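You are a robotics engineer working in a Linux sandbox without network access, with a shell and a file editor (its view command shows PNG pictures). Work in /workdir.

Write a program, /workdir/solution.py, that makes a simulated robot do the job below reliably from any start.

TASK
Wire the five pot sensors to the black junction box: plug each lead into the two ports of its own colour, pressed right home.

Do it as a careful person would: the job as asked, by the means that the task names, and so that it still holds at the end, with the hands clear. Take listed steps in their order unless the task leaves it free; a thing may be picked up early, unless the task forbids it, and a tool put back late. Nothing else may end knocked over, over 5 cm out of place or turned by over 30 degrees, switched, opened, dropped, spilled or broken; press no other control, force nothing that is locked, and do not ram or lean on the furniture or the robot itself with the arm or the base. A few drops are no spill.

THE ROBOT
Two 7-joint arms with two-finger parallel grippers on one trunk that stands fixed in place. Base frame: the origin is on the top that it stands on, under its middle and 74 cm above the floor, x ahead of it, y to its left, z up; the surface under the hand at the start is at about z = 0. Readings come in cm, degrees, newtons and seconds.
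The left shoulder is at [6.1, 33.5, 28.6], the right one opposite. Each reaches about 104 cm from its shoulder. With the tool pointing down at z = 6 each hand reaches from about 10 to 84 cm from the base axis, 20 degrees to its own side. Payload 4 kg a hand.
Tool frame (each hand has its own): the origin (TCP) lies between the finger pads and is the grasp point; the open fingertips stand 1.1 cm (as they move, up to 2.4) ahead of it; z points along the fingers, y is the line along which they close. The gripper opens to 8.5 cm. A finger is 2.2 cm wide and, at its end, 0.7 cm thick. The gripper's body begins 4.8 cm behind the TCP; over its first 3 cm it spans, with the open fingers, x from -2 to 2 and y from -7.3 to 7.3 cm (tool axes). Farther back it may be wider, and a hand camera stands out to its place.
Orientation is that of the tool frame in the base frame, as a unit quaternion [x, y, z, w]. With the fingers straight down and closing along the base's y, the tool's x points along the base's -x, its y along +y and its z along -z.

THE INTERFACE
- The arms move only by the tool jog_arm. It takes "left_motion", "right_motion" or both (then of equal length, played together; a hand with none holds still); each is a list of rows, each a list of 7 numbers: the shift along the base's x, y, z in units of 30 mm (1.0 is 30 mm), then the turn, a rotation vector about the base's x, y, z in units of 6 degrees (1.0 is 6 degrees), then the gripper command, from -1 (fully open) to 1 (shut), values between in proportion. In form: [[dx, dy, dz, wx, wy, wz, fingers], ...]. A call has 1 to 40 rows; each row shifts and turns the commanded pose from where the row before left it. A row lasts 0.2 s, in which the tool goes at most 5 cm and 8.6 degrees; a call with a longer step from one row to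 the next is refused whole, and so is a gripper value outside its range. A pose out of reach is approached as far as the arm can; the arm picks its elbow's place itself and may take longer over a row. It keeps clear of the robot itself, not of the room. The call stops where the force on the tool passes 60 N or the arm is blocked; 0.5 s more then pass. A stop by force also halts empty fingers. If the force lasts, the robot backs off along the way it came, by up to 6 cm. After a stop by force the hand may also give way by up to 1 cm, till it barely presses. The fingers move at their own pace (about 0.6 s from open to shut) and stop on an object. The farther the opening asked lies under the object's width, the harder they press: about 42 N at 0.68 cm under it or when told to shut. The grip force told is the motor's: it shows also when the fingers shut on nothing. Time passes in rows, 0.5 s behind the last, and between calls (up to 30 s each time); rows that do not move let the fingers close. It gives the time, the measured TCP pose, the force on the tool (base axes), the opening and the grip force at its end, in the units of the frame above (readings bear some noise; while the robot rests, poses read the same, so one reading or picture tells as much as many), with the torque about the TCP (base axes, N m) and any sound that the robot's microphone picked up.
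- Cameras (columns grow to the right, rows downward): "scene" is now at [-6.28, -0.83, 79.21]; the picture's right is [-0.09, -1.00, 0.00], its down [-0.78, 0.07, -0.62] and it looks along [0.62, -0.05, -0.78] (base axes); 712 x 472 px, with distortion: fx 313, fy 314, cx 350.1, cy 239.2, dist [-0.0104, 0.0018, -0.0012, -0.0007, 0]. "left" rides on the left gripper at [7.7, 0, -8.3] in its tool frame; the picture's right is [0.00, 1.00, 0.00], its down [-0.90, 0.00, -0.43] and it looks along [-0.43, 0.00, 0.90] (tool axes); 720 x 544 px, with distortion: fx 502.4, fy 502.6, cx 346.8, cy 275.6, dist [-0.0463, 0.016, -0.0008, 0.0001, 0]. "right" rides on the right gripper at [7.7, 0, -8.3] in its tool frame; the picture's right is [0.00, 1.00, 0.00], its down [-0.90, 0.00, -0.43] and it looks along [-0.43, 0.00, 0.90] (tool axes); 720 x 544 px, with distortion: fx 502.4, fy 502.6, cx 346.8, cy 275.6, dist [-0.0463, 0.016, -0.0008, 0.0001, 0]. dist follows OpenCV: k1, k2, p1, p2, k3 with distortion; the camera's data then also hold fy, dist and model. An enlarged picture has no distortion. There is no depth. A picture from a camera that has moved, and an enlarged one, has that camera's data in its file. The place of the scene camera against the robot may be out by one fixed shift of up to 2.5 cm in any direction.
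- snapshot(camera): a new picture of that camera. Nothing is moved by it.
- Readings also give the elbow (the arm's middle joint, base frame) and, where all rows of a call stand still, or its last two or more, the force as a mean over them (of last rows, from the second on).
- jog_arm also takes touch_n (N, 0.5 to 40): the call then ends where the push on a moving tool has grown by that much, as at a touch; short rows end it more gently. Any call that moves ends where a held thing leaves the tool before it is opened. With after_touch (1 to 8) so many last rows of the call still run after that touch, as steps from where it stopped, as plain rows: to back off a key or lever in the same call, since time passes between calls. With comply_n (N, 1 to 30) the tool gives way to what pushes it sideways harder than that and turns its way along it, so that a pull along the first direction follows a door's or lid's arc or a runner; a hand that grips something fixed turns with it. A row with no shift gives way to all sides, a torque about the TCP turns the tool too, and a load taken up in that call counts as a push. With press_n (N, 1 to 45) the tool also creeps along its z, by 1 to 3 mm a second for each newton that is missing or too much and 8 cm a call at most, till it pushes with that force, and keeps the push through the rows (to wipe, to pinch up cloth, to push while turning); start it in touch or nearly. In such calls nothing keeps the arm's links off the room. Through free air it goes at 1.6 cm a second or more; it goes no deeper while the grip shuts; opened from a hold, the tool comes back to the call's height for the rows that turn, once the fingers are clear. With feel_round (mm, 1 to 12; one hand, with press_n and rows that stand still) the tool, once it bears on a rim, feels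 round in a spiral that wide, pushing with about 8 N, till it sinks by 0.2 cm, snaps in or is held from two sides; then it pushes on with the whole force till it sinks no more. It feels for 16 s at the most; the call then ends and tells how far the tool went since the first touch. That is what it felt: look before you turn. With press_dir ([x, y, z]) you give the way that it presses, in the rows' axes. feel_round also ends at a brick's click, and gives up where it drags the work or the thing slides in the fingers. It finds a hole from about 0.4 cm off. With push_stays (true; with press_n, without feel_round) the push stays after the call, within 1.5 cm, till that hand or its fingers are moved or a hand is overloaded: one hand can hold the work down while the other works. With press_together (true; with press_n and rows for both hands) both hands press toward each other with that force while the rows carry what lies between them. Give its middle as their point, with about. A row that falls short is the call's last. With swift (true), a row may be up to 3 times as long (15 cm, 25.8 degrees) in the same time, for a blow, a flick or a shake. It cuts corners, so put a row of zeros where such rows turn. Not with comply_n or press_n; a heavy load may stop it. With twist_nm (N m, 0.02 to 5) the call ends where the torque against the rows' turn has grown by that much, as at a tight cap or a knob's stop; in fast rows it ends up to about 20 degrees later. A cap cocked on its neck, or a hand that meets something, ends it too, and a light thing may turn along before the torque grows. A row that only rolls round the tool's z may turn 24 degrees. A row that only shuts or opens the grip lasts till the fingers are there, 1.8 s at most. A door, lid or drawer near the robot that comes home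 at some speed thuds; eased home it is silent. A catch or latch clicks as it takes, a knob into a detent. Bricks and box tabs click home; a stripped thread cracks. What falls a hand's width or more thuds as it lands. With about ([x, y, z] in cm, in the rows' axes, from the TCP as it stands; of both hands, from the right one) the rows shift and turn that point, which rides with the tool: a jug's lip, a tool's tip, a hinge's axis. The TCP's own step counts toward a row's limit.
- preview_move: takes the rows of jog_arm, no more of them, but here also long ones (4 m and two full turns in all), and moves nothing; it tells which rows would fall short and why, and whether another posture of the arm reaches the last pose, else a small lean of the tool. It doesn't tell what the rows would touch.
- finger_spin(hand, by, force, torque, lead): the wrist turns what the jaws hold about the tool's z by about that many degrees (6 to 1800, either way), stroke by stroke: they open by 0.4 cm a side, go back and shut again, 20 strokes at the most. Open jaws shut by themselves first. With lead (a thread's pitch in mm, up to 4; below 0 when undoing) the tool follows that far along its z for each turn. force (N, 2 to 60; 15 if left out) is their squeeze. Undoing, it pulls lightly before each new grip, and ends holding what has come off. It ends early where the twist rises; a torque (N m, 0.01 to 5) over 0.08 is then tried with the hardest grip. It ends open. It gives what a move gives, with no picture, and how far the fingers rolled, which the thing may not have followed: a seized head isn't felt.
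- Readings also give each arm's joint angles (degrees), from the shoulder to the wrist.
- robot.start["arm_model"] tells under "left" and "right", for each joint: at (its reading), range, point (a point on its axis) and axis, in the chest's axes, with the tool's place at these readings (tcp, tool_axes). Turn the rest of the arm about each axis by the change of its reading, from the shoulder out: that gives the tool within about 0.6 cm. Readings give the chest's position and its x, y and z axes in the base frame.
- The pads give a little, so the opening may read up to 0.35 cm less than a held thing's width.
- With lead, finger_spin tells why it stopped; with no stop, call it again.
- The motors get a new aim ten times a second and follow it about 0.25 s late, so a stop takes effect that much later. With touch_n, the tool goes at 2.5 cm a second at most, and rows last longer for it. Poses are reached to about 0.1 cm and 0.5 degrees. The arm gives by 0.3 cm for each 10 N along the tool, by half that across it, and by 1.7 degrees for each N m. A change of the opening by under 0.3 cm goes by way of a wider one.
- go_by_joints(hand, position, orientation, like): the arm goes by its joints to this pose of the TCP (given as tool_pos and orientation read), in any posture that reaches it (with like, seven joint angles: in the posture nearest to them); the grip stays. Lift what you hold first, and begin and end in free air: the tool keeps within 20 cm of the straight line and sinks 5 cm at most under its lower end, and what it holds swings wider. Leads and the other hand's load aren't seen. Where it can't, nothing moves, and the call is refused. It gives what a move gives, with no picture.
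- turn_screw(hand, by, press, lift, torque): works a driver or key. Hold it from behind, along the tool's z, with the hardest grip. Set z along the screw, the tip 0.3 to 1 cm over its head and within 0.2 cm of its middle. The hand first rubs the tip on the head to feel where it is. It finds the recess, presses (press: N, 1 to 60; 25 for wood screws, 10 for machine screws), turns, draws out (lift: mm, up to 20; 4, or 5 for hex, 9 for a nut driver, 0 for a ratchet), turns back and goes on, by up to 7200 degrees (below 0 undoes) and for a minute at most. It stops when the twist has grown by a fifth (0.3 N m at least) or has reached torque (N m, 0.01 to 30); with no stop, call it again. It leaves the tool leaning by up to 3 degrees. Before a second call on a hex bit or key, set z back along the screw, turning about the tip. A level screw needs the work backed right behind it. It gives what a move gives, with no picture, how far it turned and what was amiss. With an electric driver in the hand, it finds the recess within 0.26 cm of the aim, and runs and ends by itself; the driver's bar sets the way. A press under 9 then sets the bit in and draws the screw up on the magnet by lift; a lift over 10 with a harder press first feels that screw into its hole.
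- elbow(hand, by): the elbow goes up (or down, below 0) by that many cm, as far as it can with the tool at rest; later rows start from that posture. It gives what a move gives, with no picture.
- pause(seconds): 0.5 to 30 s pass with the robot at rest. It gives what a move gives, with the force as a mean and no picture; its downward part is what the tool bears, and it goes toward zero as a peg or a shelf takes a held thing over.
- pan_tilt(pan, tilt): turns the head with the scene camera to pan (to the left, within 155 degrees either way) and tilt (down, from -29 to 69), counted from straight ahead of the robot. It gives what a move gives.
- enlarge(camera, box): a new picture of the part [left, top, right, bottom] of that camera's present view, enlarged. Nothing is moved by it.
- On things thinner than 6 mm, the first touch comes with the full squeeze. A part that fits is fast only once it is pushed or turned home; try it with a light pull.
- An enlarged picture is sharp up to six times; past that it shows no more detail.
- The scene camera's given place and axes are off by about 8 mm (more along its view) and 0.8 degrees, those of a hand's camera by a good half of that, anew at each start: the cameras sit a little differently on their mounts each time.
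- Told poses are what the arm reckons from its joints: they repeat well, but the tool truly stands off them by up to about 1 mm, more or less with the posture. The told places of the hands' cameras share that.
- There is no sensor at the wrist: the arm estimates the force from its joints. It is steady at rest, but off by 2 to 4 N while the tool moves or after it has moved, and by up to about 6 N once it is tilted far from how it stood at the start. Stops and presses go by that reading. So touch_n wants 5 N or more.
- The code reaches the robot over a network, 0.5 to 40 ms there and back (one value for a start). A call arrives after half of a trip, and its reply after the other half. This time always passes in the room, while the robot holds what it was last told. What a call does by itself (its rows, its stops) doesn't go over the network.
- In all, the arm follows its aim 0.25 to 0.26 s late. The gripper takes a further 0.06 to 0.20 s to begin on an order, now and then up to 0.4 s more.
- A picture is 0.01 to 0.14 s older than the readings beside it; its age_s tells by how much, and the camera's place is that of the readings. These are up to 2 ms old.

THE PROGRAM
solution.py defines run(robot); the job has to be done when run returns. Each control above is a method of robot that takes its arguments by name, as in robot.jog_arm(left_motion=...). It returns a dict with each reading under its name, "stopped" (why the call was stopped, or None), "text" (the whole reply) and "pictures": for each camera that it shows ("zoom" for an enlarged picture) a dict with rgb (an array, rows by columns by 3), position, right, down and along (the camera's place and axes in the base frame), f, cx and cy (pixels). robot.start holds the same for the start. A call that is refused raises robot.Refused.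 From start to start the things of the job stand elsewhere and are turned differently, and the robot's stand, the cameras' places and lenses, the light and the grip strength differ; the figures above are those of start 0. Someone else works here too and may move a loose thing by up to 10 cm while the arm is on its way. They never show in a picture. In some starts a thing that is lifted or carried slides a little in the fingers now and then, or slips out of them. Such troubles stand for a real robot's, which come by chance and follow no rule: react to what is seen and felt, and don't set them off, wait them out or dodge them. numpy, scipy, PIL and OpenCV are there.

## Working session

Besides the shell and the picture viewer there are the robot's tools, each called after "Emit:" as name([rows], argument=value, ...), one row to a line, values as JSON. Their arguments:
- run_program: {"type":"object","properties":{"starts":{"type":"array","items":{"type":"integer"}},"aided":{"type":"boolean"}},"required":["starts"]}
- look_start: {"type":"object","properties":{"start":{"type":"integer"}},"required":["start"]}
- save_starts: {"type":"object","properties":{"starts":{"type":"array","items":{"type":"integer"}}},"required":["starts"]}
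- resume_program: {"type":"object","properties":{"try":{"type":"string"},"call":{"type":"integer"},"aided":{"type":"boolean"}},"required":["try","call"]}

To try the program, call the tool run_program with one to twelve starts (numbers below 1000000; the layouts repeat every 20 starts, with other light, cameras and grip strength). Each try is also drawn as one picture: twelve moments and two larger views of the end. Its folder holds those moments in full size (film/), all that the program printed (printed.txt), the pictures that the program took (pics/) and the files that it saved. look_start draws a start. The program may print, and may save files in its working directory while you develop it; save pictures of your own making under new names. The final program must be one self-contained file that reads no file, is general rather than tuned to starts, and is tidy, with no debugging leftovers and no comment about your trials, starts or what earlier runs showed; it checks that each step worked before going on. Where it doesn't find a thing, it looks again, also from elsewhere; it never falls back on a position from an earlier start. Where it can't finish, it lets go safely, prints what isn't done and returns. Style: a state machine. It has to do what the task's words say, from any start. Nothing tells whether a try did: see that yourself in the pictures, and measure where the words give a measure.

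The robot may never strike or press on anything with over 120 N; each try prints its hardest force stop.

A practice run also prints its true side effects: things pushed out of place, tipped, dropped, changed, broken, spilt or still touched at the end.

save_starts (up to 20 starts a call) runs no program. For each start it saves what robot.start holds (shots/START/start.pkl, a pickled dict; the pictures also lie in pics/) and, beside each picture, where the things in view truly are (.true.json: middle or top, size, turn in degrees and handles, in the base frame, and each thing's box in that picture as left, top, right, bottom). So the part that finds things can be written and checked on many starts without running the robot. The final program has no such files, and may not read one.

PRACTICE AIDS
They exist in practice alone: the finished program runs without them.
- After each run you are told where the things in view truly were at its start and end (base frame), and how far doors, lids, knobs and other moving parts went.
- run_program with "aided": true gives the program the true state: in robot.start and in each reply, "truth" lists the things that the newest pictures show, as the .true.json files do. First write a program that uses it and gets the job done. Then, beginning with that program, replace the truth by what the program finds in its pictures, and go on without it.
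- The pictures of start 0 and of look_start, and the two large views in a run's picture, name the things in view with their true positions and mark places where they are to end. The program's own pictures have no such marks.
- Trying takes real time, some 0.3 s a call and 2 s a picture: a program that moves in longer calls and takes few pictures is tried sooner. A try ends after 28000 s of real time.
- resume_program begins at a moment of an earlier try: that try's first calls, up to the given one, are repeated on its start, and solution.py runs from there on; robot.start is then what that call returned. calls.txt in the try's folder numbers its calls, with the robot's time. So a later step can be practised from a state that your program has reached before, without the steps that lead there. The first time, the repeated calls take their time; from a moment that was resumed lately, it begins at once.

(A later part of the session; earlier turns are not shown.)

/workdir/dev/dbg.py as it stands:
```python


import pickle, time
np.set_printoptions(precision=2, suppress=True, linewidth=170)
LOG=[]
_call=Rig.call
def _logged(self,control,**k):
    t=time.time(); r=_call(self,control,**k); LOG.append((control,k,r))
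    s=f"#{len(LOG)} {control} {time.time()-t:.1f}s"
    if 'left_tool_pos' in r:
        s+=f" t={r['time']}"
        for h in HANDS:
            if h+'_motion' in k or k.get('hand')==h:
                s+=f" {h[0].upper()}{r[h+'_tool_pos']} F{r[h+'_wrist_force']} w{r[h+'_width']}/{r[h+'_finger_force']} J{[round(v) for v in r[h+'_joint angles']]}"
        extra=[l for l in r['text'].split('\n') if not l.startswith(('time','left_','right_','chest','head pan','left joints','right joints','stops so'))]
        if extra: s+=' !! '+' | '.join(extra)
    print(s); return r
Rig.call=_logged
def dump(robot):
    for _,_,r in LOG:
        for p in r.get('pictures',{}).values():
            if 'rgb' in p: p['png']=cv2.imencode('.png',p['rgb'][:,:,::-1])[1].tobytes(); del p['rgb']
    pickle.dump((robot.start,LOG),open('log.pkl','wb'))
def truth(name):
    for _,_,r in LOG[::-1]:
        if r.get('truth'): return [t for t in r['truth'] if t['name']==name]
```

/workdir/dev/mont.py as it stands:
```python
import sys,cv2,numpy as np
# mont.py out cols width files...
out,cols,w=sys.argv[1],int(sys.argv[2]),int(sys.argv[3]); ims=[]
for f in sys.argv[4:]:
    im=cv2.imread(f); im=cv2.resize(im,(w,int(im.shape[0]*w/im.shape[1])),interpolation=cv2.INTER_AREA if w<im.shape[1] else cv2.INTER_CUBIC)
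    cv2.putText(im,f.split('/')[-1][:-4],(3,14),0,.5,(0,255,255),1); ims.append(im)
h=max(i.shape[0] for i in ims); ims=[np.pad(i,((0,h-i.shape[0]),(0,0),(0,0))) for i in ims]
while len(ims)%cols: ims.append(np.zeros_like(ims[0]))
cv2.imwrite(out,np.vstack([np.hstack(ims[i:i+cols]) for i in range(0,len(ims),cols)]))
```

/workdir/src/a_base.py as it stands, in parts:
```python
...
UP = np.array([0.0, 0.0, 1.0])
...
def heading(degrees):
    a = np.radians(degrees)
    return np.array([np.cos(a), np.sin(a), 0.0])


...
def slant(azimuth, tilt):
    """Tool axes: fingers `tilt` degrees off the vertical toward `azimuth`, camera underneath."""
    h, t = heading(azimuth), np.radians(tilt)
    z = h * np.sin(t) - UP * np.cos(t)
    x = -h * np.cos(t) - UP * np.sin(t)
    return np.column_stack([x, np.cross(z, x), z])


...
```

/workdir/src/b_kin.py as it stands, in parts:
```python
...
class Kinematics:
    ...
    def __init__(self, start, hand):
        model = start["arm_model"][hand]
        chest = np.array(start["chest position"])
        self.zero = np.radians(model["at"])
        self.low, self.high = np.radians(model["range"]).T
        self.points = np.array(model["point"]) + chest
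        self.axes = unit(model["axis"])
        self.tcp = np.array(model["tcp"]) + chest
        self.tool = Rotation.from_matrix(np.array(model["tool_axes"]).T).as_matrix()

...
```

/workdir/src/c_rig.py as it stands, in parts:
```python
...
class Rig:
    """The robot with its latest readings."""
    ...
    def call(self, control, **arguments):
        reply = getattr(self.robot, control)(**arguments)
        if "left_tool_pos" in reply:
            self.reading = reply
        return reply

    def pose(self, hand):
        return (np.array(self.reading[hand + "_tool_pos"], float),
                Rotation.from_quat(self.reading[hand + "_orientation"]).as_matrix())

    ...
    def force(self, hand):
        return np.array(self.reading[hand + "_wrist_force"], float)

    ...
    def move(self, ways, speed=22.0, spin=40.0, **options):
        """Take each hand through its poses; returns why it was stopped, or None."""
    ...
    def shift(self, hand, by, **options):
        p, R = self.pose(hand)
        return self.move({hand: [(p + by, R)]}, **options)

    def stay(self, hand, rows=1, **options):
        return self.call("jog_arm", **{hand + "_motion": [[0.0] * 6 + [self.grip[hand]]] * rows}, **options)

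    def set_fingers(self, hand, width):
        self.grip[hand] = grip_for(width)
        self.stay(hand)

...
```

```bash
cd /workdir/runs/006_start4; head -34 printed.txt | grep -v -e enlarge -e snapshot| cut -c1-250; cd pics; python3 /workdir/dev/mont.py /workdir/view/a.png 4 480 $(ls *.png | grep -v 000_ | sed -n '2,3p;8,12p;19,25p')
```

```text
#1 jog_arm 5.3s t=4.7 L[43.41, 15.1, 28.78] F[2.0, 0.9, 0.3] w4.05/0.0 J[77, 41, 94, 93, -41, 90, -66] R[44.04, -13.06, 31.25] F[-0.6, -0.4, -0.1] w3.15/0.0 J[77, 37, 89, 87, -37, 92, -74]
#2 elbow 2.3s t=7.1 R[44.03, -13.08, 31.28] F[-0.3, -1.4, -0.1] w3.15/0.1 J[55, 19, 38, 86, -12, 79, -100] !! right hand out of reach, approached as far as the arm can: row 1
#3 jog_arm 3.5s t=9.5 L[33.02, 17.92, 18.03] F[1.6, -1.4, 2.3] w4.05/0.0 J[51, 27, 76, 135, -60, 75, -26] R[43.29, -21.26, 2.6] F[0.1, -0.3, 1.1] w3.15/0.1 J[36, 40, 27, 118, -34, 30, -84]
#4 jog_arm 1.7s t=10.6 R[43.28, -21.25, 2.61] F[-0.3, -0.1, 1.3] w1.4/34.2 J[36, 39, 27, 118, -34, 30, -84]
#5 jog_arm 17.0s t=17.4 R[32.05, -8.93, 42.84] F[1.5, 0.6, -0.1] w1.4/34.2 J[50, 6, 8, 78, -1, 96, 28]
#7 pause 2.5s t=18.4
[([32.7, 0.0, 5.8], -111.0, 4), ([32.1, -8.9, 41.0], -73.0, 91)]
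#8 jog_arm 1.9s t=19.2 R[32.05, -8.92, 39.68] F[1.6, -0.9, 0.2] w1.4/33.6 J[50, 5, 8, 84, 0, 90, 28]
[([35.9, -3.7, 2.5], -121.0, 4), ([32.1, -8.9, 37.8], -72.0, 91)]
#9 jog_arm 6.1s t=21.7 R[32.05, -8.93, 38.77] F[2.2, -1.0, 1.2] w1.4/33.5 J[49, 5, 8, 86, 0, 89, 28]
[([34.7, -1.6, 2.3], -117.0, 2), ([32.1, -8.9, 36.9], -73.0, 91)]
#10 pause 1.5s t=22.8
[([34.7, -1.6, 2.3], -117.0, 2), ([32.1, -8.9, 36.9], -73.0, 91)]
#11 jog_arm 3.5s t=24.5 L[39.66, 3.6, 10.65] F[1.8, 0.3, -0.4] w4.05/0.1 J[60, 45, 61, 124, -86, 73, -36]
[([34.7, -1.6, 2.3], -117.0, 2), ([32.1, -8.9, 36.9], -73.0, 91)]
#14 jog_arm 2.0s t=25.7 L[29.67, 3.57, 10.79] F[2.9, -1.4, 0.4] w4.05/0.0 J[70, 39, 63, 141, -90, 67, -28]
[([34.7, -1.6, 2.3], -117.0, 2), ([32.1, -8.9, 36.9], -73.0, 91)]
#17 jog_arm 1.5s t=26.8 L[34.8, 1.84, 8.23] F[1.0, 0.0, -0.3] w4.05/0.1 J[65, 47, 59, 132, -92, 71, -32]
[([34.7, -1.6, 2.3], -117.0, 2), ([32.1, -8.9, 36.9], -73.0, 91)]
#20 jog_arm 2.5s t=28.7 L[34.63, -1.01, 4.27] F[0.9, -0.3, 2.1] w4.05/0.0 J[67, 53, 54, 131, -102, 70, -30]
[([34.7, -1.6, 2.3], -117.0, 2), ([32.1, -8.9, 36.9], -74.0, 91)]
#22 jog_arm 2.0s t=29.9 L[34.63, -1.03, 4.27] F[1.5, -0.5, 1.7] w1.48/33.1 J[67, 53, 54, 131, -102, 70, -30]
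[([34.6, -1.6, 2.3], -117.0, 2), ([32.1, -8.9, 36.9], -74.0, 91)]
#24 jog_arm 9.3s t=33.1 L[32.02, 13.99, 23.92] F[1.0, -0.8, -2.9] w1.48/33.9 J[103, 32, 99, 114, -33, 74, -82] R[31.95, -3.01, 2.61] F[1.4, -0.8, 2.5] w1.35/33.8 J[56, 38, 9, 117, -13, 26, 54]
```

View /workdir/view/a.png

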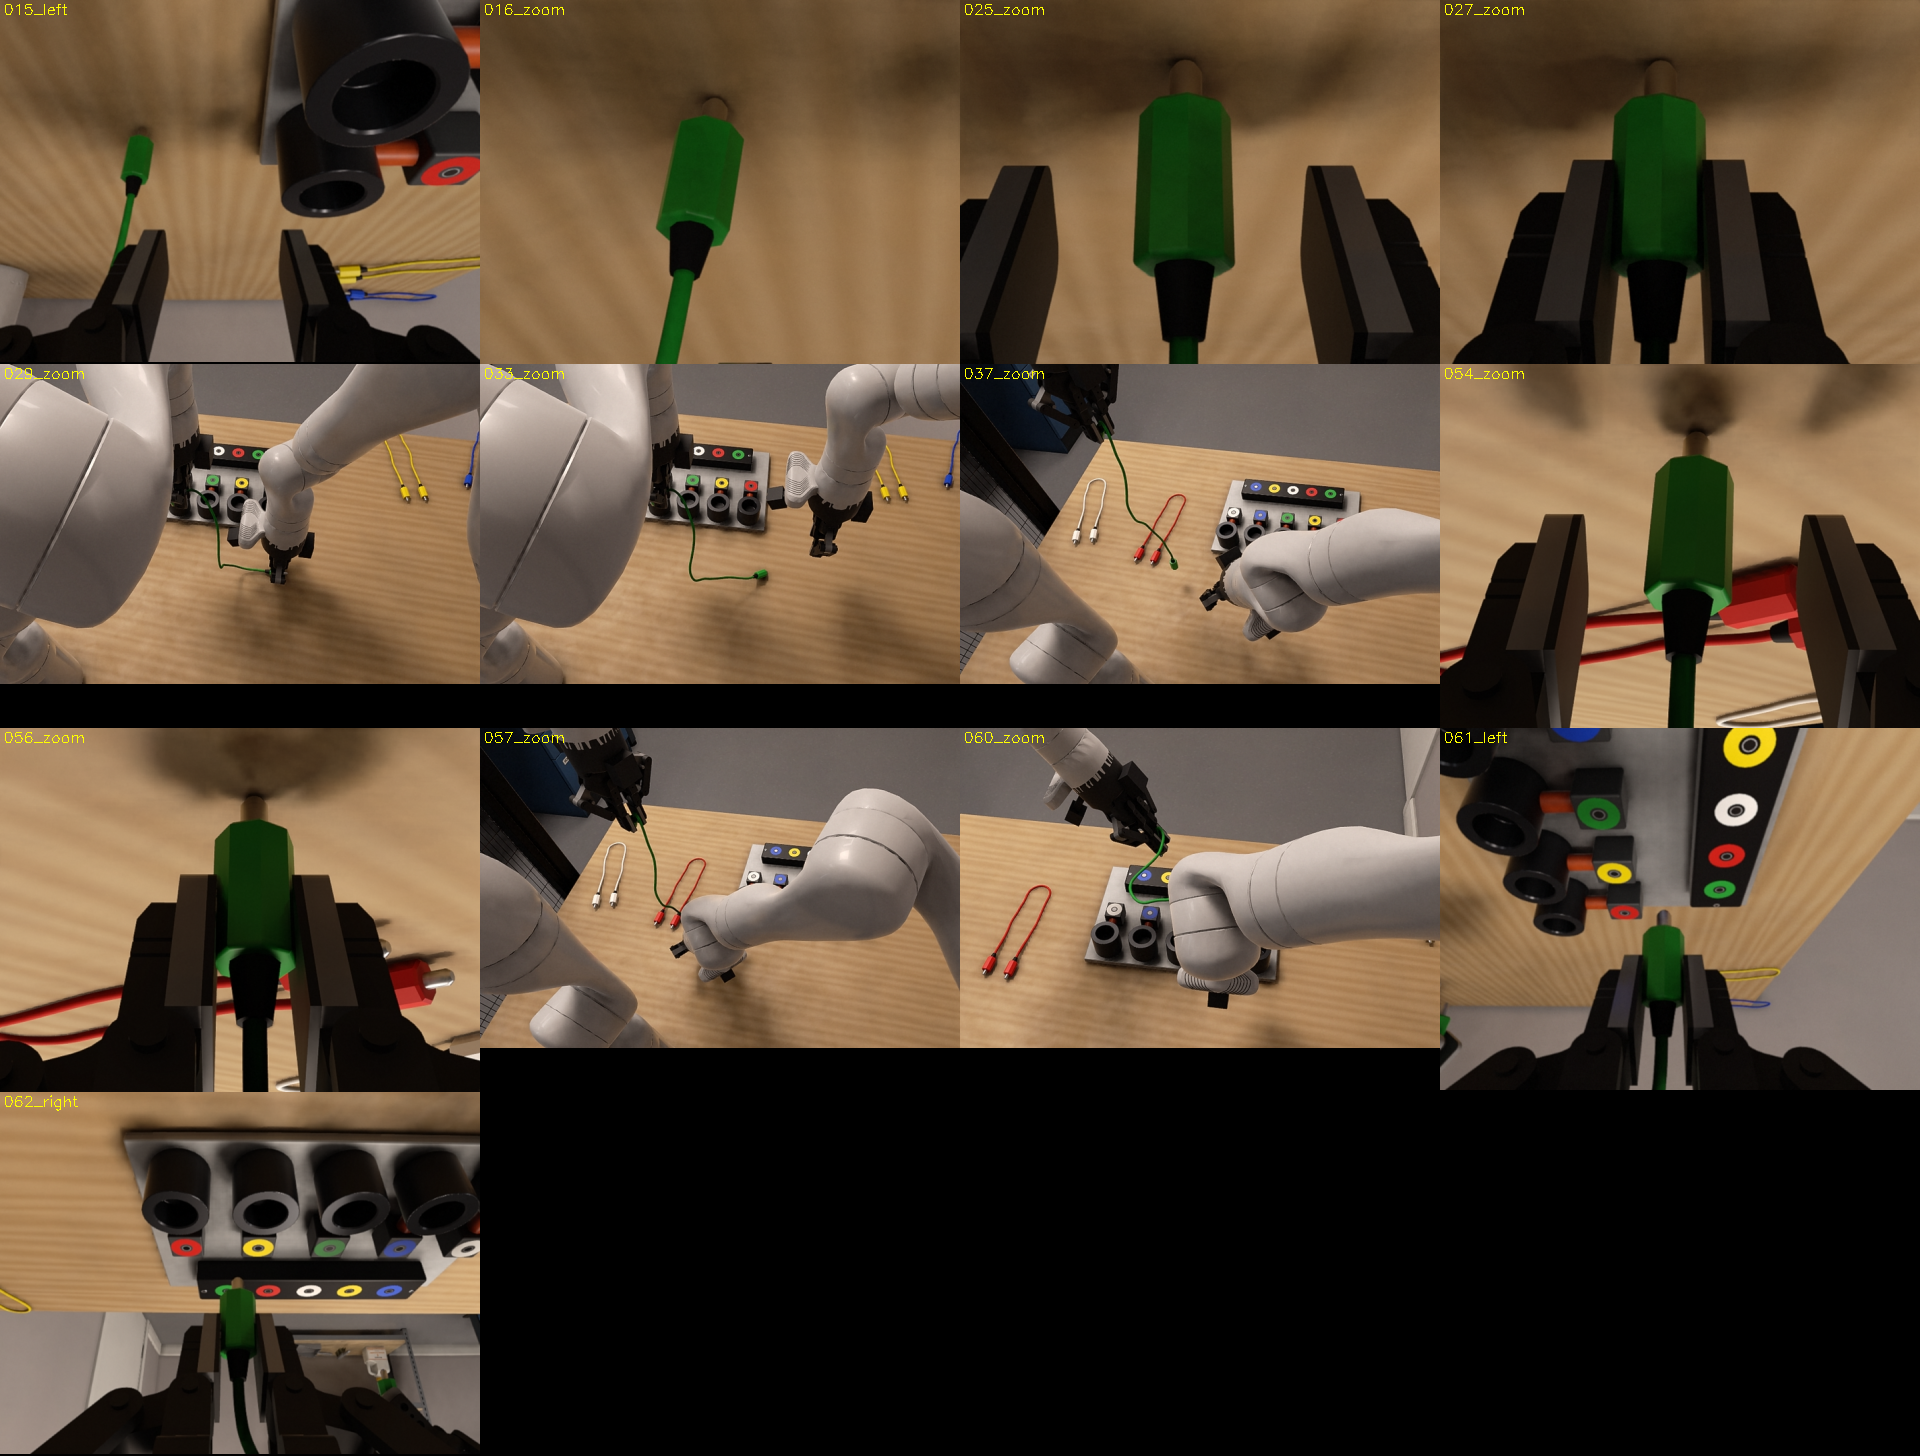

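```bash
cd /workdir
cat > dev/e2.py <<'E'

SEAT=np.array([0.62,0,1.88]); PIN=np.array([np.sin(np.radians(35)),0,np.cos(np.radians(35))])
def brief(col): return [(t['centre'],t['tilt']) for t in truth(col+' plug')]
def zoom(g,cam,p,half):
    q,R=g.pose(cam); c=dict(position=q+R@[7.7,0,-8.3],right=R@[0,1,0],down=R@[-.9,0,-.43],along=R@[-.43,0,.9],f=502.4,cx=346.8,cy=275.6)
    d=np.array(p)-c['position']; u=c['cx']+c['f']*d@c['right']/(d@c['along']); v=c['cy']+c['f']*d@c['down']/(d@c['along'])
    h=half*c['f']/(d@c['along'])
    return g.call('enlarge',camera=cam,box=[max(0,u-h*1.3),max(0,v-h),u+h*1.3,v+h])
def run(robot):
    if 'arm_model' not in robot.start: robot.start['arm_model']=pickle.loads(AM)
    g=Rig(robot)
    try:
        P=np.array([59.58,3.57,3.79]); R=slant(-90,35); base=P-R@(SEAT+2.3*PIN)
        g.move({'left':[(base+UP*4,R),(base+UP*1.5,R)],'right':[(np.array([42,6,16.]),slant(0,35))]})
        zoom(g,'left',P+UP*2,4); print(brief('green'))
        for off in (.4,.3,.2,.1):
            g.move({'left':[(base+[off,0,.4],R)]},speed=5)
            g.move({'left':[(base+[off,0,-1.3],R)]},speed=1.2,touch_n=8); print('off',off,g.pose('left')[0]-base,brief('green'))
            g.shift('left',UP*1.4,speed=3,touch_n=15); print(g.pose('left')[0]-base,brief('green'))
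        g.move({'left':[(base+[0,0,.4],R)]},speed=5)
        g.move({'left':[(base+[0,0,-.4],R)]},speed=2)
        for i in range(9):
            g.shift('left',-UP*.2,speed=2); print(g.pose('left')[0]-base,brief('green'))
            if g.force('left')[2]>35: break
        zoom(g,'left',P+UP*2,4)
        for i in range(10):
            g.shift('left',UP*.25,speed=2); print(g.pose('left')[0]-base,brief('green'))
    finally:
        dump(robot)
E
python3 - <<'E'
import pickle
st=pickle.load(open('/workdir/shots/4/start.pkl','rb'))
open('/workdir/dev/am.py','w').write('\nAM='+repr(pickle.dumps(st['arm_model']))+'\n')
E
cat src/a_base.py src/b_kin.py src/c_rig.py dev/dbg.py dev/am.py dev/e2.py > solution.py
```

```text
(no output)
```

Emit:
resume_program(try="006_start4", call=53, aided=true)

```text
start 4: the program crashed; ended at 85 s after 26 calls; force stops 0; side effects: green lead sensor is still touched; green lead box is still touched; green lead is still touched; picture: runs/007_start4/film.png
truly, at the start (base frame, cm): red lead middle [49.0, 42.4, 0.3]; red plug middle [38.0, 41.3, 0.7], turned 88.0 degrees; red plug middle [38.2, 45.3, 0.7], turned 88.0 degrees; yellow lead middle [66.7, -29.7, 0.3]; yellow plug middle [56.3, -33.7, 0.7], turned 102.0 degrees; yellow plug middle [55.6, -29.8, 0.7], turned 102.0 degrees; green lead middle [39.2, -31.5, 0.3]; green plug middle [39.4, -20.4, 0.7], turned -10.0 degrees; green plug middle [43.3, -21.2, 0.7], turned -10.0 degrees; blue lead middle [70.9, -49.5, 0.3]; blue plug middle [60.0, -48.0, 0.7], turned 74.0 degrees; blue plug middle [61.2, -44.2, 0.7], turned 74.0 degrees; white lead middle [51.9, 62.7, 0.3]; white plug middle [41.9, 57.9, 0.7], turned 107.0 degrees; white plug middle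 [40.9, 61.8, 0.7], turned 107.0 degrees; sensor bar middle [52.5, 12.8, 2.7], turned 91.0 degrees
truly, at the end (base frame, cm): red lead middle [49.0, 42.4, 0.3]; red plug middle [38.0, 41.3, 0.7], turned 88.0 degrees; red plug middle [38.2, 45.3, 0.7], turned 88.0 degrees; yellow lead middle [66.7, -29.7, 0.3]; yellow plug middle [56.3, -33.7, 0.7], turned 102.0 degrees; yellow plug middle [55.6, -29.8, 0.7], turned 102.0 degrees; green lead middle [51.0, 7.8, 15.3]; green plug middle [59.6, 3.7, 5.1], turned -118.0 degrees; green plug middle [42.5, 6.1, 14.1], turned 16.0 degrees; blue plug middle [61.2, -44.2, 0.7], turned 74.0 degrees; sensor bar middle [52.5, 12.8, 2.7], turned 91.0 degrees
10)]
#18 jog_arm 1.9s t=79.8 L[59.62, 4.18, 7.63] F[0.2, 0.8, 9.3] w1.48/34.3 J[167, -58, 139, 86, -1, 37, -100]
[ 0.04  0.04 -0.36] [([59.6, 3.7, 5.7], 1), ([42.5, 6.1, 14.1], 10)]
#19 jog_arm 1.9s t=80.5 L[59.61, 4.18, 7.56] F[0.2, 0.8, 11.7] w1.48/33.8 J[167, -58, 139, 86, -1, 37, -100]
[ 0.03  0.04 -0.43] [([59.6, 3.7, 5.6], 1), ([42.5, 6.1, 14.1], 10)]
#20 jog_arm 2.6s t=81.3 L[59.63, 4.18, 7.49] F[-0.4, 1.1, 12.9] w1.48/33.9 J[167, -58, 139, 86, -1, 37, -100]
[ 0.05  0.04 -0.5 ] [([59.6, 3.7, 5.5], 1), ([42.5, 6.1, 14.1], 10)]
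#21 jog_arm 1.9s t=82.0 L[59.63, 4.18, 7.12] F[0.6, 0.7, 10.9] w1.48/34.2 J[167, -58, 139, 86, -1, 37, -99] !! heard: snap
[ 0.05  0.04 -0.87] [([59.6, 3.7, 5.2], 1), ([42.5, 6.1, 14.1], 10)]
#22 jog_arm 2.0s t=82.8 L[59.63, 4.19, 7.09] F[-0.3, 1.6, 14.8] w1.48/33.9 J[167, -58, 139, 86, -1, 37, -99]
[ 0.05  0.05 -0.9 ] [([59.6, 3.7, 5.1], 1), ([42.5, 6.1, 14.1], 10)]
#23 jog_arm 2.1s t=83.5 L[59.64, 4.19, 7.08] F[-2.2, 2.5, 17.5] w1.48/33.8 J[167, -59, 139, 86, -1, 37, -99]
[ 0.06  0.05 -0.91] [([59.6, 3.7, 5.1], 1), ([42.5, 6.1, 14.1], 10)]
#24 jog_arm 2.1s t=84.2 L[59.64, 4.2, 7.08] F[-2.2, 2.4, 19.7] w1.48/33.5 J[167, -59, 139, 86, -1, 37, -99]
[ 0.06  0.06 -0.91] [([59.6, 3.7, 5.1], 1), ([42.5, 6.1, 14.1], 10)]
#25 jog_arm 1.8s t=85.0 L[59.64, 4.2, 7.08] F[-3.2, 3.4, 22.9] w1.48/33.9 J[167, -59, 139, 86, -1, 37, -99]
[ 0.06  0.06 -0.91] [([59.6, 3.7, 5.1], 1), ([42.5, 6.1, 14.1], 10)]
Traceback (most recent call last):
  File "solution.py", line 262, in run
    zoom(g,'left',P+UP*2,4)
    ~~~~^^^^^^^^^^^^^^^^^^^
  File "solution.py", line 245, in zoom
    return g.call('enlarge',camera=cam,box=[max(0,u-h*1.3),max(0,v-h),u+h*1.3,v+h])
           ~~~~~~^^^^^^^^^^^^^^^^^^^^^^^^^^^^^^^^^^^^^^^^^^^^^^^^^^^^^^^^^^^^^^^^^^
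  File "solution.py", line 217, in _logged
    t=time.time(); r=_call(self,control,**k); LOG.append((control,k,r))
                     ~~~~~^^^^^^^^^^^^^^^^^^
  File "solution.py", line 144, in call
    reply = getattr(self.robot, control)(**arguments)
Refused: 550.5281568607792 is not a number from 0 to 544
```

```bash
cd /workdir/runs/007_start4; head -32 printed.txt | sed -E 's/J\[[^]]*\]//g; s/, \(\[42.5.*//' | cut -c1-220; ls pics
```

```text
#1 jog_arm 3.3s t=59.6 L[59.63, 4.16, 9.44] F[2.8, -0.5, 1.5] w1.48/34.2  R[42.02, 6.0, 16.05] F[1.3, 0.4, -1.0] w1.48/34.6 
#2 enlarge 1.2s
[([59.6, 3.6, 7.5], 2)
#3 jog_arm 2.3s t=60.6 L[59.97, 4.21, 8.4] F[2.0, -0.9, 1.9] w1.48/33.9 
#4 jog_arm 4.0s t=62.5 L[59.96, 4.22, 8.03] F[2.2, -1.0, 1.7] w1.48/33.8  !! stopped in row 7 (left hand): the force on the tool changed by as much as was asked; the commanded pose now lies on the row's line, as far alon
off 0.4 [0.38 0.08 0.04] [([60.0, 3.7, 6.1], 2)
#5 jog_arm 2.7s t=63.9 L[59.97, 4.2, 9.41] F[0.7, -1.5, -1.5] w1.48/34.2 
[0.39 0.06 1.42] [([60.0, 3.7, 7.5], 2)
#6 jog_arm 2.7s t=64.8 L[59.85, 4.12, 8.41] F[2.1, -1.7, 0.3] w1.48/34.0 
#7 jog_arm 3.7s t=66.6 L[59.88, 4.1, 8.02] F[0.4, -0.7, 1.1] w1.48/33.7  !! stopped in row 6 (left hand): the force on the tool changed by as much as was asked; the commanded pose now lies on the row's line, as far along
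off 0.3 [ 0.3  -0.04  0.03] [([59.9, 3.6, 6.1], 3)
#8 jog_arm 2.9s t=67.9 L[59.82, 4.14, 9.4] F[2.6, -0.2, -0.5] w1.48/33.8 
[ 0.24 -0.    1.41] [([59.8, 3.6, 7.4], 3)
#9 jog_arm 2.0s t=68.9 L[59.83, 4.11, 8.41] F[2.5, -1.0, 1.3] w1.48/33.5 
#10 jog_arm 4.7s t=70.8 L[59.83, 4.14, 8.0] F[1.9, 0.1, 2.1] w1.48/34.2  !! stopped in row 7 (left hand): the force on the tool changed by as much as was asked; the commanded pose now lies on the row's line, as far along
off 0.2 [ 0.25 -0.    0.01] [([59.9, 3.6, 6.1], 3)
#11 jog_arm 2.9s t=72.1 L[59.8, 4.1, 9.38] F[2.4, -0.3, -1.1] w1.48/33.5 
[ 0.22 -0.04  1.39] [([59.8, 3.6, 7.4], 3)
#12 jog_arm 1.9s t=73.0 L[59.68, 4.12, 8.36] F[2.5, 0.2, 1.3] w1.48/33.9 
#13 jog_arm 4.1s t=74.9 L[59.65, 4.27, 7.94] F[0.0, 0.4, 3.2] w1.48/33.6  !! stopped in row 7 (left hand): the force on the tool changed by as much as was asked; the commanded pose now lies on the row's line, as far alon
off 0.1 [ 0.07  0.13 -0.05] [([59.7, 3.7, 6.0], 1)
#14 jog_arm 3.9s t=76.2 L[59.67, 4.15, 9.35] F[3.6, -0.8, -1.1] w1.48/34.2 
[0.09 0.01 1.36] [([59.7, 3.6, 7.4], 1)
#15 jog_arm 4.2s t=77.2 L[59.59, 4.11, 8.35] F[2.4, -0.1, 0.3] w1.48/34.3 
#16 jog_arm 3.0s t=78.3 L[59.63, 4.16, 7.79] F[0.8, 0.3, 5.3] w1.48/34.1 
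#17 jog_arm 1.8s t=79.1 L[59.63, 4.16, 7.74] F[0.7, -0.2, 7.0] w1.48/33.4 
[ 0.05  0.02 -0.25] [([59.6, 3.7, 5.8], 1)
#18 jog_arm 1.9s t=79.8 L[59.62, 4.18, 7.63] F[0.2, 0.8, 9.3] w1.48/34.3 
[ 0.04  0.04 -0.36] [([59.6, 3.7, 5.7], 1)
#19 jog_arm 1.9s t=80.5 L[59.61, 4.18, 7.56] F[0.2, 0.8, 11.7] w1.48/33.8 
[ 0.03  0.04 -0.43] [([59.6, 3.7, 5.6], 1)
#20 jog_arm 2.6s t=81.3 L[59.63, 4.18, 7.49] F[-0.4, 1.1, 12.9] w1.48/33.9 
063_right.json
063_right.png
065_zoom.json
065_zoom.png
```

```bash
cd /workdir
python3 - <<'E'
s=open('dev/e2.py').read()
s=s.replace("u+h*1.3,v+h]","min(720,u+h*1.3),min(544,v+h)]")
a=s.index("        zoom(g,'left',P+UP*2,4); print(brief('green'))"); s=s[:a]+'''        print(robot.start.keys())
        def pull():
            for i in range(3):
                g.shift('left',UP*1.,speed=3); print(g.pose('left')[0]-base,brief('green'))
                if g.pose('left')[0][2]-base[2]>.2: break
        g.move({'left':[(base+[0,.17,.3],R)]},speed=5); print(g.pose('left')[0]-base)
        g.stay('left',5,press_n=22,press_dir=[0,0,-1]); print(g.pose('left')[0]-base,brief('green'))
        pull()
        g.move({'left':[(base+UP*1.,R),(base+[.25,.25,.2],R)]},speed=5); print(g.pose('left')[0]-base)
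        g.stay('left',3,press_n=22,press_dir=[0,0,-1],feel_round=5); print(g.pose('left')[0]-base,brief('green'))
        g.set_fingers('left',2.6)
        g.move({'left':[(base-R[:,2]*6,R),(base+[0,18,14],R)]}); print(brief('green'))
        P=np.array([50.64,12.85,3.99]); R=slant(0,35); base=P-np.array([.48+.4,.05,-1.95-2.27])
        g.move({'right':[(base+UP*6,R),(base+UP*1.5,R)]})
        zoom(g,'right',P+UP*2,4); print(brief('green'))
        g.move({'right':[(base+[0,0,.2],R)]},speed=5); print(g.pose('right')[0]-base)
        g.stay('right',3,press_n=25,press_dir=[0,0,-1],feel_round=5); print(g.pose('right')[0]-base,brief('green'))
        zoom(g,'right',P+UP*2,4)
        g.set_fingers('right',2.6)
        g.move({'right':[(base-R[:,2]*6,R),(base+[-12,-18,14],R)]}); print(brief('green'))
        g.call('enlarge',camera='scene',box=[260,130,460,280]); g.call('snapshot',camera='left'); g.call('snapshot',camera='right');print(truth('green lead'),brief('green'))
    finally:
        dump(robot)
'''
open('dev/e2.py','w').write(s)
E
cat src/a_base.py src/b_kin.py src/c_rig.py dev/dbg.py dev/am.py dev/e2.py > solution.py
```

```text
(no output)
```

Emit:
resume_program(try="006_start4", call=53, aided=true)

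```text
start 4: the program ran to its end; ended at 83 s after 19 calls; force stops 0; side effects: none; picture: runs/008_start4/film.png
truly, at the start (base frame, cm): red lead middle [49.0, 42.4, 0.3]; red plug middle [38.0, 41.3, 0.7], turned 88.0 degrees; red plug middle [38.2, 45.3, 0.7], turned 88.0 degrees; yellow lead middle [66.7, -29.7, 0.3]; yellow plug middle [56.3, -33.7, 0.7], turned 102.0 degrees; yellow plug middle [55.6, -29.8, 0.7], turned 102.0 degrees; green lead middle [39.2, -31.5, 0.3]; green plug middle [39.4, -20.4, 0.7], turned -10.0 degrees; green plug middle [43.3, -21.2, 0.7], turned -10.0 degrees; blue lead middle [70.9, -49.5, 0.3]; blue plug middle [60.0, -48.0, 0.7], turned 74.0 degrees; blue plug middle [61.2, -44.2, 0.7], turned 74.0 degrees; white lead middle [51.9, 62.7, 0.3]; white plug middle [41.9, 57.9, 0.7], turned 107.0 degrees; white plug middle [40.9, 61.8, 0.7], turned 107.0 degrees; sensor bar middle [52.5, 12.8, 2.7], turned 91.0 degrees
truly, at the end (base frame, cm): red lead middle [49.0, 42.4, 0.3]; red plug middle [38.0, 41.3, 0.7], turned 88.0 degrees; red plug middle [38.2, 45.3, 0.7], turned 88.0 degrees; yellow lead middle [66.7, -29.7, 0.3]; yellow plug middle [56.3, -33.7, 0.7], turned 102.0 degrees; yellow plug middle [55.6, -29.8, 0.7], turned 102.0 degrees; green lead middle [56.3, 10.3, 14.0]; green plug middle [59.6, 3.8, 5.2], turned -118.0 degrees; green plug middle [50.6, 12.8, 5.5], turned 15.0 degrees; blue lead middle [70.9, -49.5, 0.3]; blue plug middle [60.0, -48.0, 0.7], turned 74.0 degrees; blue plug middle [61.2, -44.2, 0.7], turned 74.0 degrees; white lead middle [51.9, 62.7, 0.3]; white plug middle [41.9, 57.9, 0.7], turned 107.0 degrees; white plug middle [40.9, 61.8, 0.7], turned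 107.0 degrees; sensor bar middle [52.5, 12.8, 2.7], turned 91.0 degrees
.12] F[1.0, 0.4, 14.7] w1.48/33.2 J[167, -58, 139, 86, -1, 37, -98] !! heard: snap
[ 0.06  0.2  -0.87] [([59.6, 3.8, 5.1], 2), ([42.5, 6.0, 14.1], 10)]
#4 jog_arm 7.4s t=63.2 L[59.63, 4.33, 7.12] F[5.7, -2.6, -1.9] w1.48/34.3 J[167, -58, 139, 86, -1, 37, -99]
[ 0.05  0.19 -0.87] [([59.6, 3.8, 5.2], 2), ([42.5, 6.0, 14.1], 10)]
#5 jog_arm 9.3s t=64.4 L[59.49, 4.35, 8.39] F[1.9, 0.8, -1.8] w1.48/34.0 J[167, -57, 139, 86, -1, 38, -99] !! heard: pop
[-0.09  0.21  0.4 ] [([59.5, 3.8, 6.4], 2), ([42.5, 6.0, 14.1], 10)]
#6 jog_arm 4.7s t=65.3 L[59.88, 4.37, 8.22] F[2.3, -1.8, 0.4] w1.48/33.7 J[167, -58, 139, 85, -1, 39, -99]
[0.3  0.23 0.23]
#7 jog_arm 19.6s t=69.1 L[59.64, 4.36, 7.12] F[0.1, -1.9, 3.5] w1.48/33.8 J[166, -59, 138, 85, -1, 38, -98] !! the left tool went since the first touch: [-0.22, 0.01, -0.84] | heard: snap | stopped in row 3 (left hand): it sank and bears again, or is held from two sides; the commanded pose is now the measured one
[ 0.06  0.22 -0.87] [([59.6, 3.8, 5.2], 3), ([42.5, 6.0, 14.1], 10)]
#8 jog_arm 6.8s t=70.0 L[59.65, 4.37, 7.11] F[0.5, -1.3, 2.0] w2.65/0.1 J[166, -59, 138, 85, -1, 38, -98]
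#9 jog_arm 9.6s t=72.3 L[59.56, 22.18, 21.93] F[2.3, -0.2, 0.5] w2.65/0.1 J[145, -46, 132, 80, -3, 64, -91]
[([59.6, 3.8, 5.2], 3), ([42.5, 6.1, 14.1], 10)]
#10 jog_arm 8.6s t=73.9 R[49.74, 12.75, 9.66] F[0.4, -0.8, 0.6] w1.48/34.3 J[66, 47, 9, 89, 45, 35, 84]
#11 enlarge 2.9s
[([59.6, 3.8, 5.2], 3), ([50.3, 12.8, 7.8], 10)]
#12 jog_arm 6.7s t=75.1 R[49.75, 12.85, 8.52] F[0.2, -0.3, 0.9] w1.48/34.3 J[65, 48, 9, 89, 46, 33, 83]
[-0.01  0.05  0.31]
#13 jog_arm 20.9s t=79.2 R[49.82, 12.78, 7.34] F[1.1, 0.2, 1.3] w1.48/34.1 J[67, 50, 11, 89, 47, 33, 80] !! the right tool went since the first touch: [0.0, 0.04, -0.57] | heard: snap | stopped in row 3 (right hand): it sank and bears again, or is held from two sides; the commanded pose is now the measured one
[ 0.06 -0.02 -0.87] [([59.6, 3.8, 5.2], 2), ([50.4, 12.8, 5.4], 11)]
#14 enlarge 1.8s
#15 jog_arm 3.1s t=80.2 R[49.81, 12.78, 7.34] F[0.3, 0.6, 0.4] w2.65/0.1 J[67, 50, 11, 89, 47, 33, 80]
#16 jog_arm 4.9s t=82.5 R[37.72, -5.19, 22.23] F[0.8, 1.9, -0.3] w2.65/0.1 J[70, 12, 8, 123, 50, 39, 79]
[([59.6, 3.8, 5.2], 2), ([50.6, 12.8, 5.5], 4)]
#17 enlarge 1.6s
#18 snapshot 1.5s
#19 snapshot 1.3s
[{'name': 'green lead', 'centre': [56.3, 10.3, 14.0], 'corners': [[58.4, 14.1, 19.4], [50.4, 12.8, 8.5], [58.4, 3.2, 10.4], [60.6, 11.7, 17.1]], 'top_z': 19.4}] [([59.6, 3.8, 5.2], 2), ([50.6, 12.8, 5.5], 4)]
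```

```bash
cd /workdir/runs/008_start4; head -8 printed.txt | sed -E 's/J\[[^]]*\]//g; s/, \(\[42.5.*//' | cut -c1-420; cd pics; python3 /workdir/dev/mont.py /workdir/view/a.png 3 560 $(ls *.png | tail -5)
```

```text
#1 jog_arm 8.6s t=59.6 L[59.59, 4.18, 9.48] F[2.6, -0.9, 1.6] w1.48/34.1  R[42.03, 5.98, 15.98] F[1.2, 0.3, -1.1] w1.48/34.0 
dict_keys(['stopped', 'text', 'time', 'left_tool_pos', 'left_orientation', 'left_wrist_force', 'left_torque', 'left_width', 'left_finger_force', 'left_joint angles', 'left_elbow', 'right_tool_pos', 'right_orientation', 'right_wrist_force', 'right_torque', 'right_width', 'right_finger_force', 'right_joint angles', 'right_elbow', 'chest position', 'chest axes', 'head pan, tilt', 'taken', 'truth', 'pictures', 'arm_model
#2 jog_arm 5.0s t=60.6 L[59.58, 4.37, 8.33] F[3.3, -1.1, 1.8] w1.48/33.7 
[0.   0.23 0.34]
#3 jog_arm 8.9s t=62.1 L[59.64, 4.34, 7.12] F[1.0, 0.4, 14.7] w1.48/33.2  !! heard: snap
[ 0.06  0.2  -0.87] [([59.6, 3.8, 5.1], 2)
#4 jog_arm 7.4s t=63.2 L[59.63, 4.33, 7.12] F[5.7, -2.6, -1.9] w1.48/34.3 
[ 0.05  0.19 -0.87] [([59.6, 3.8, 5.2], 2)
```

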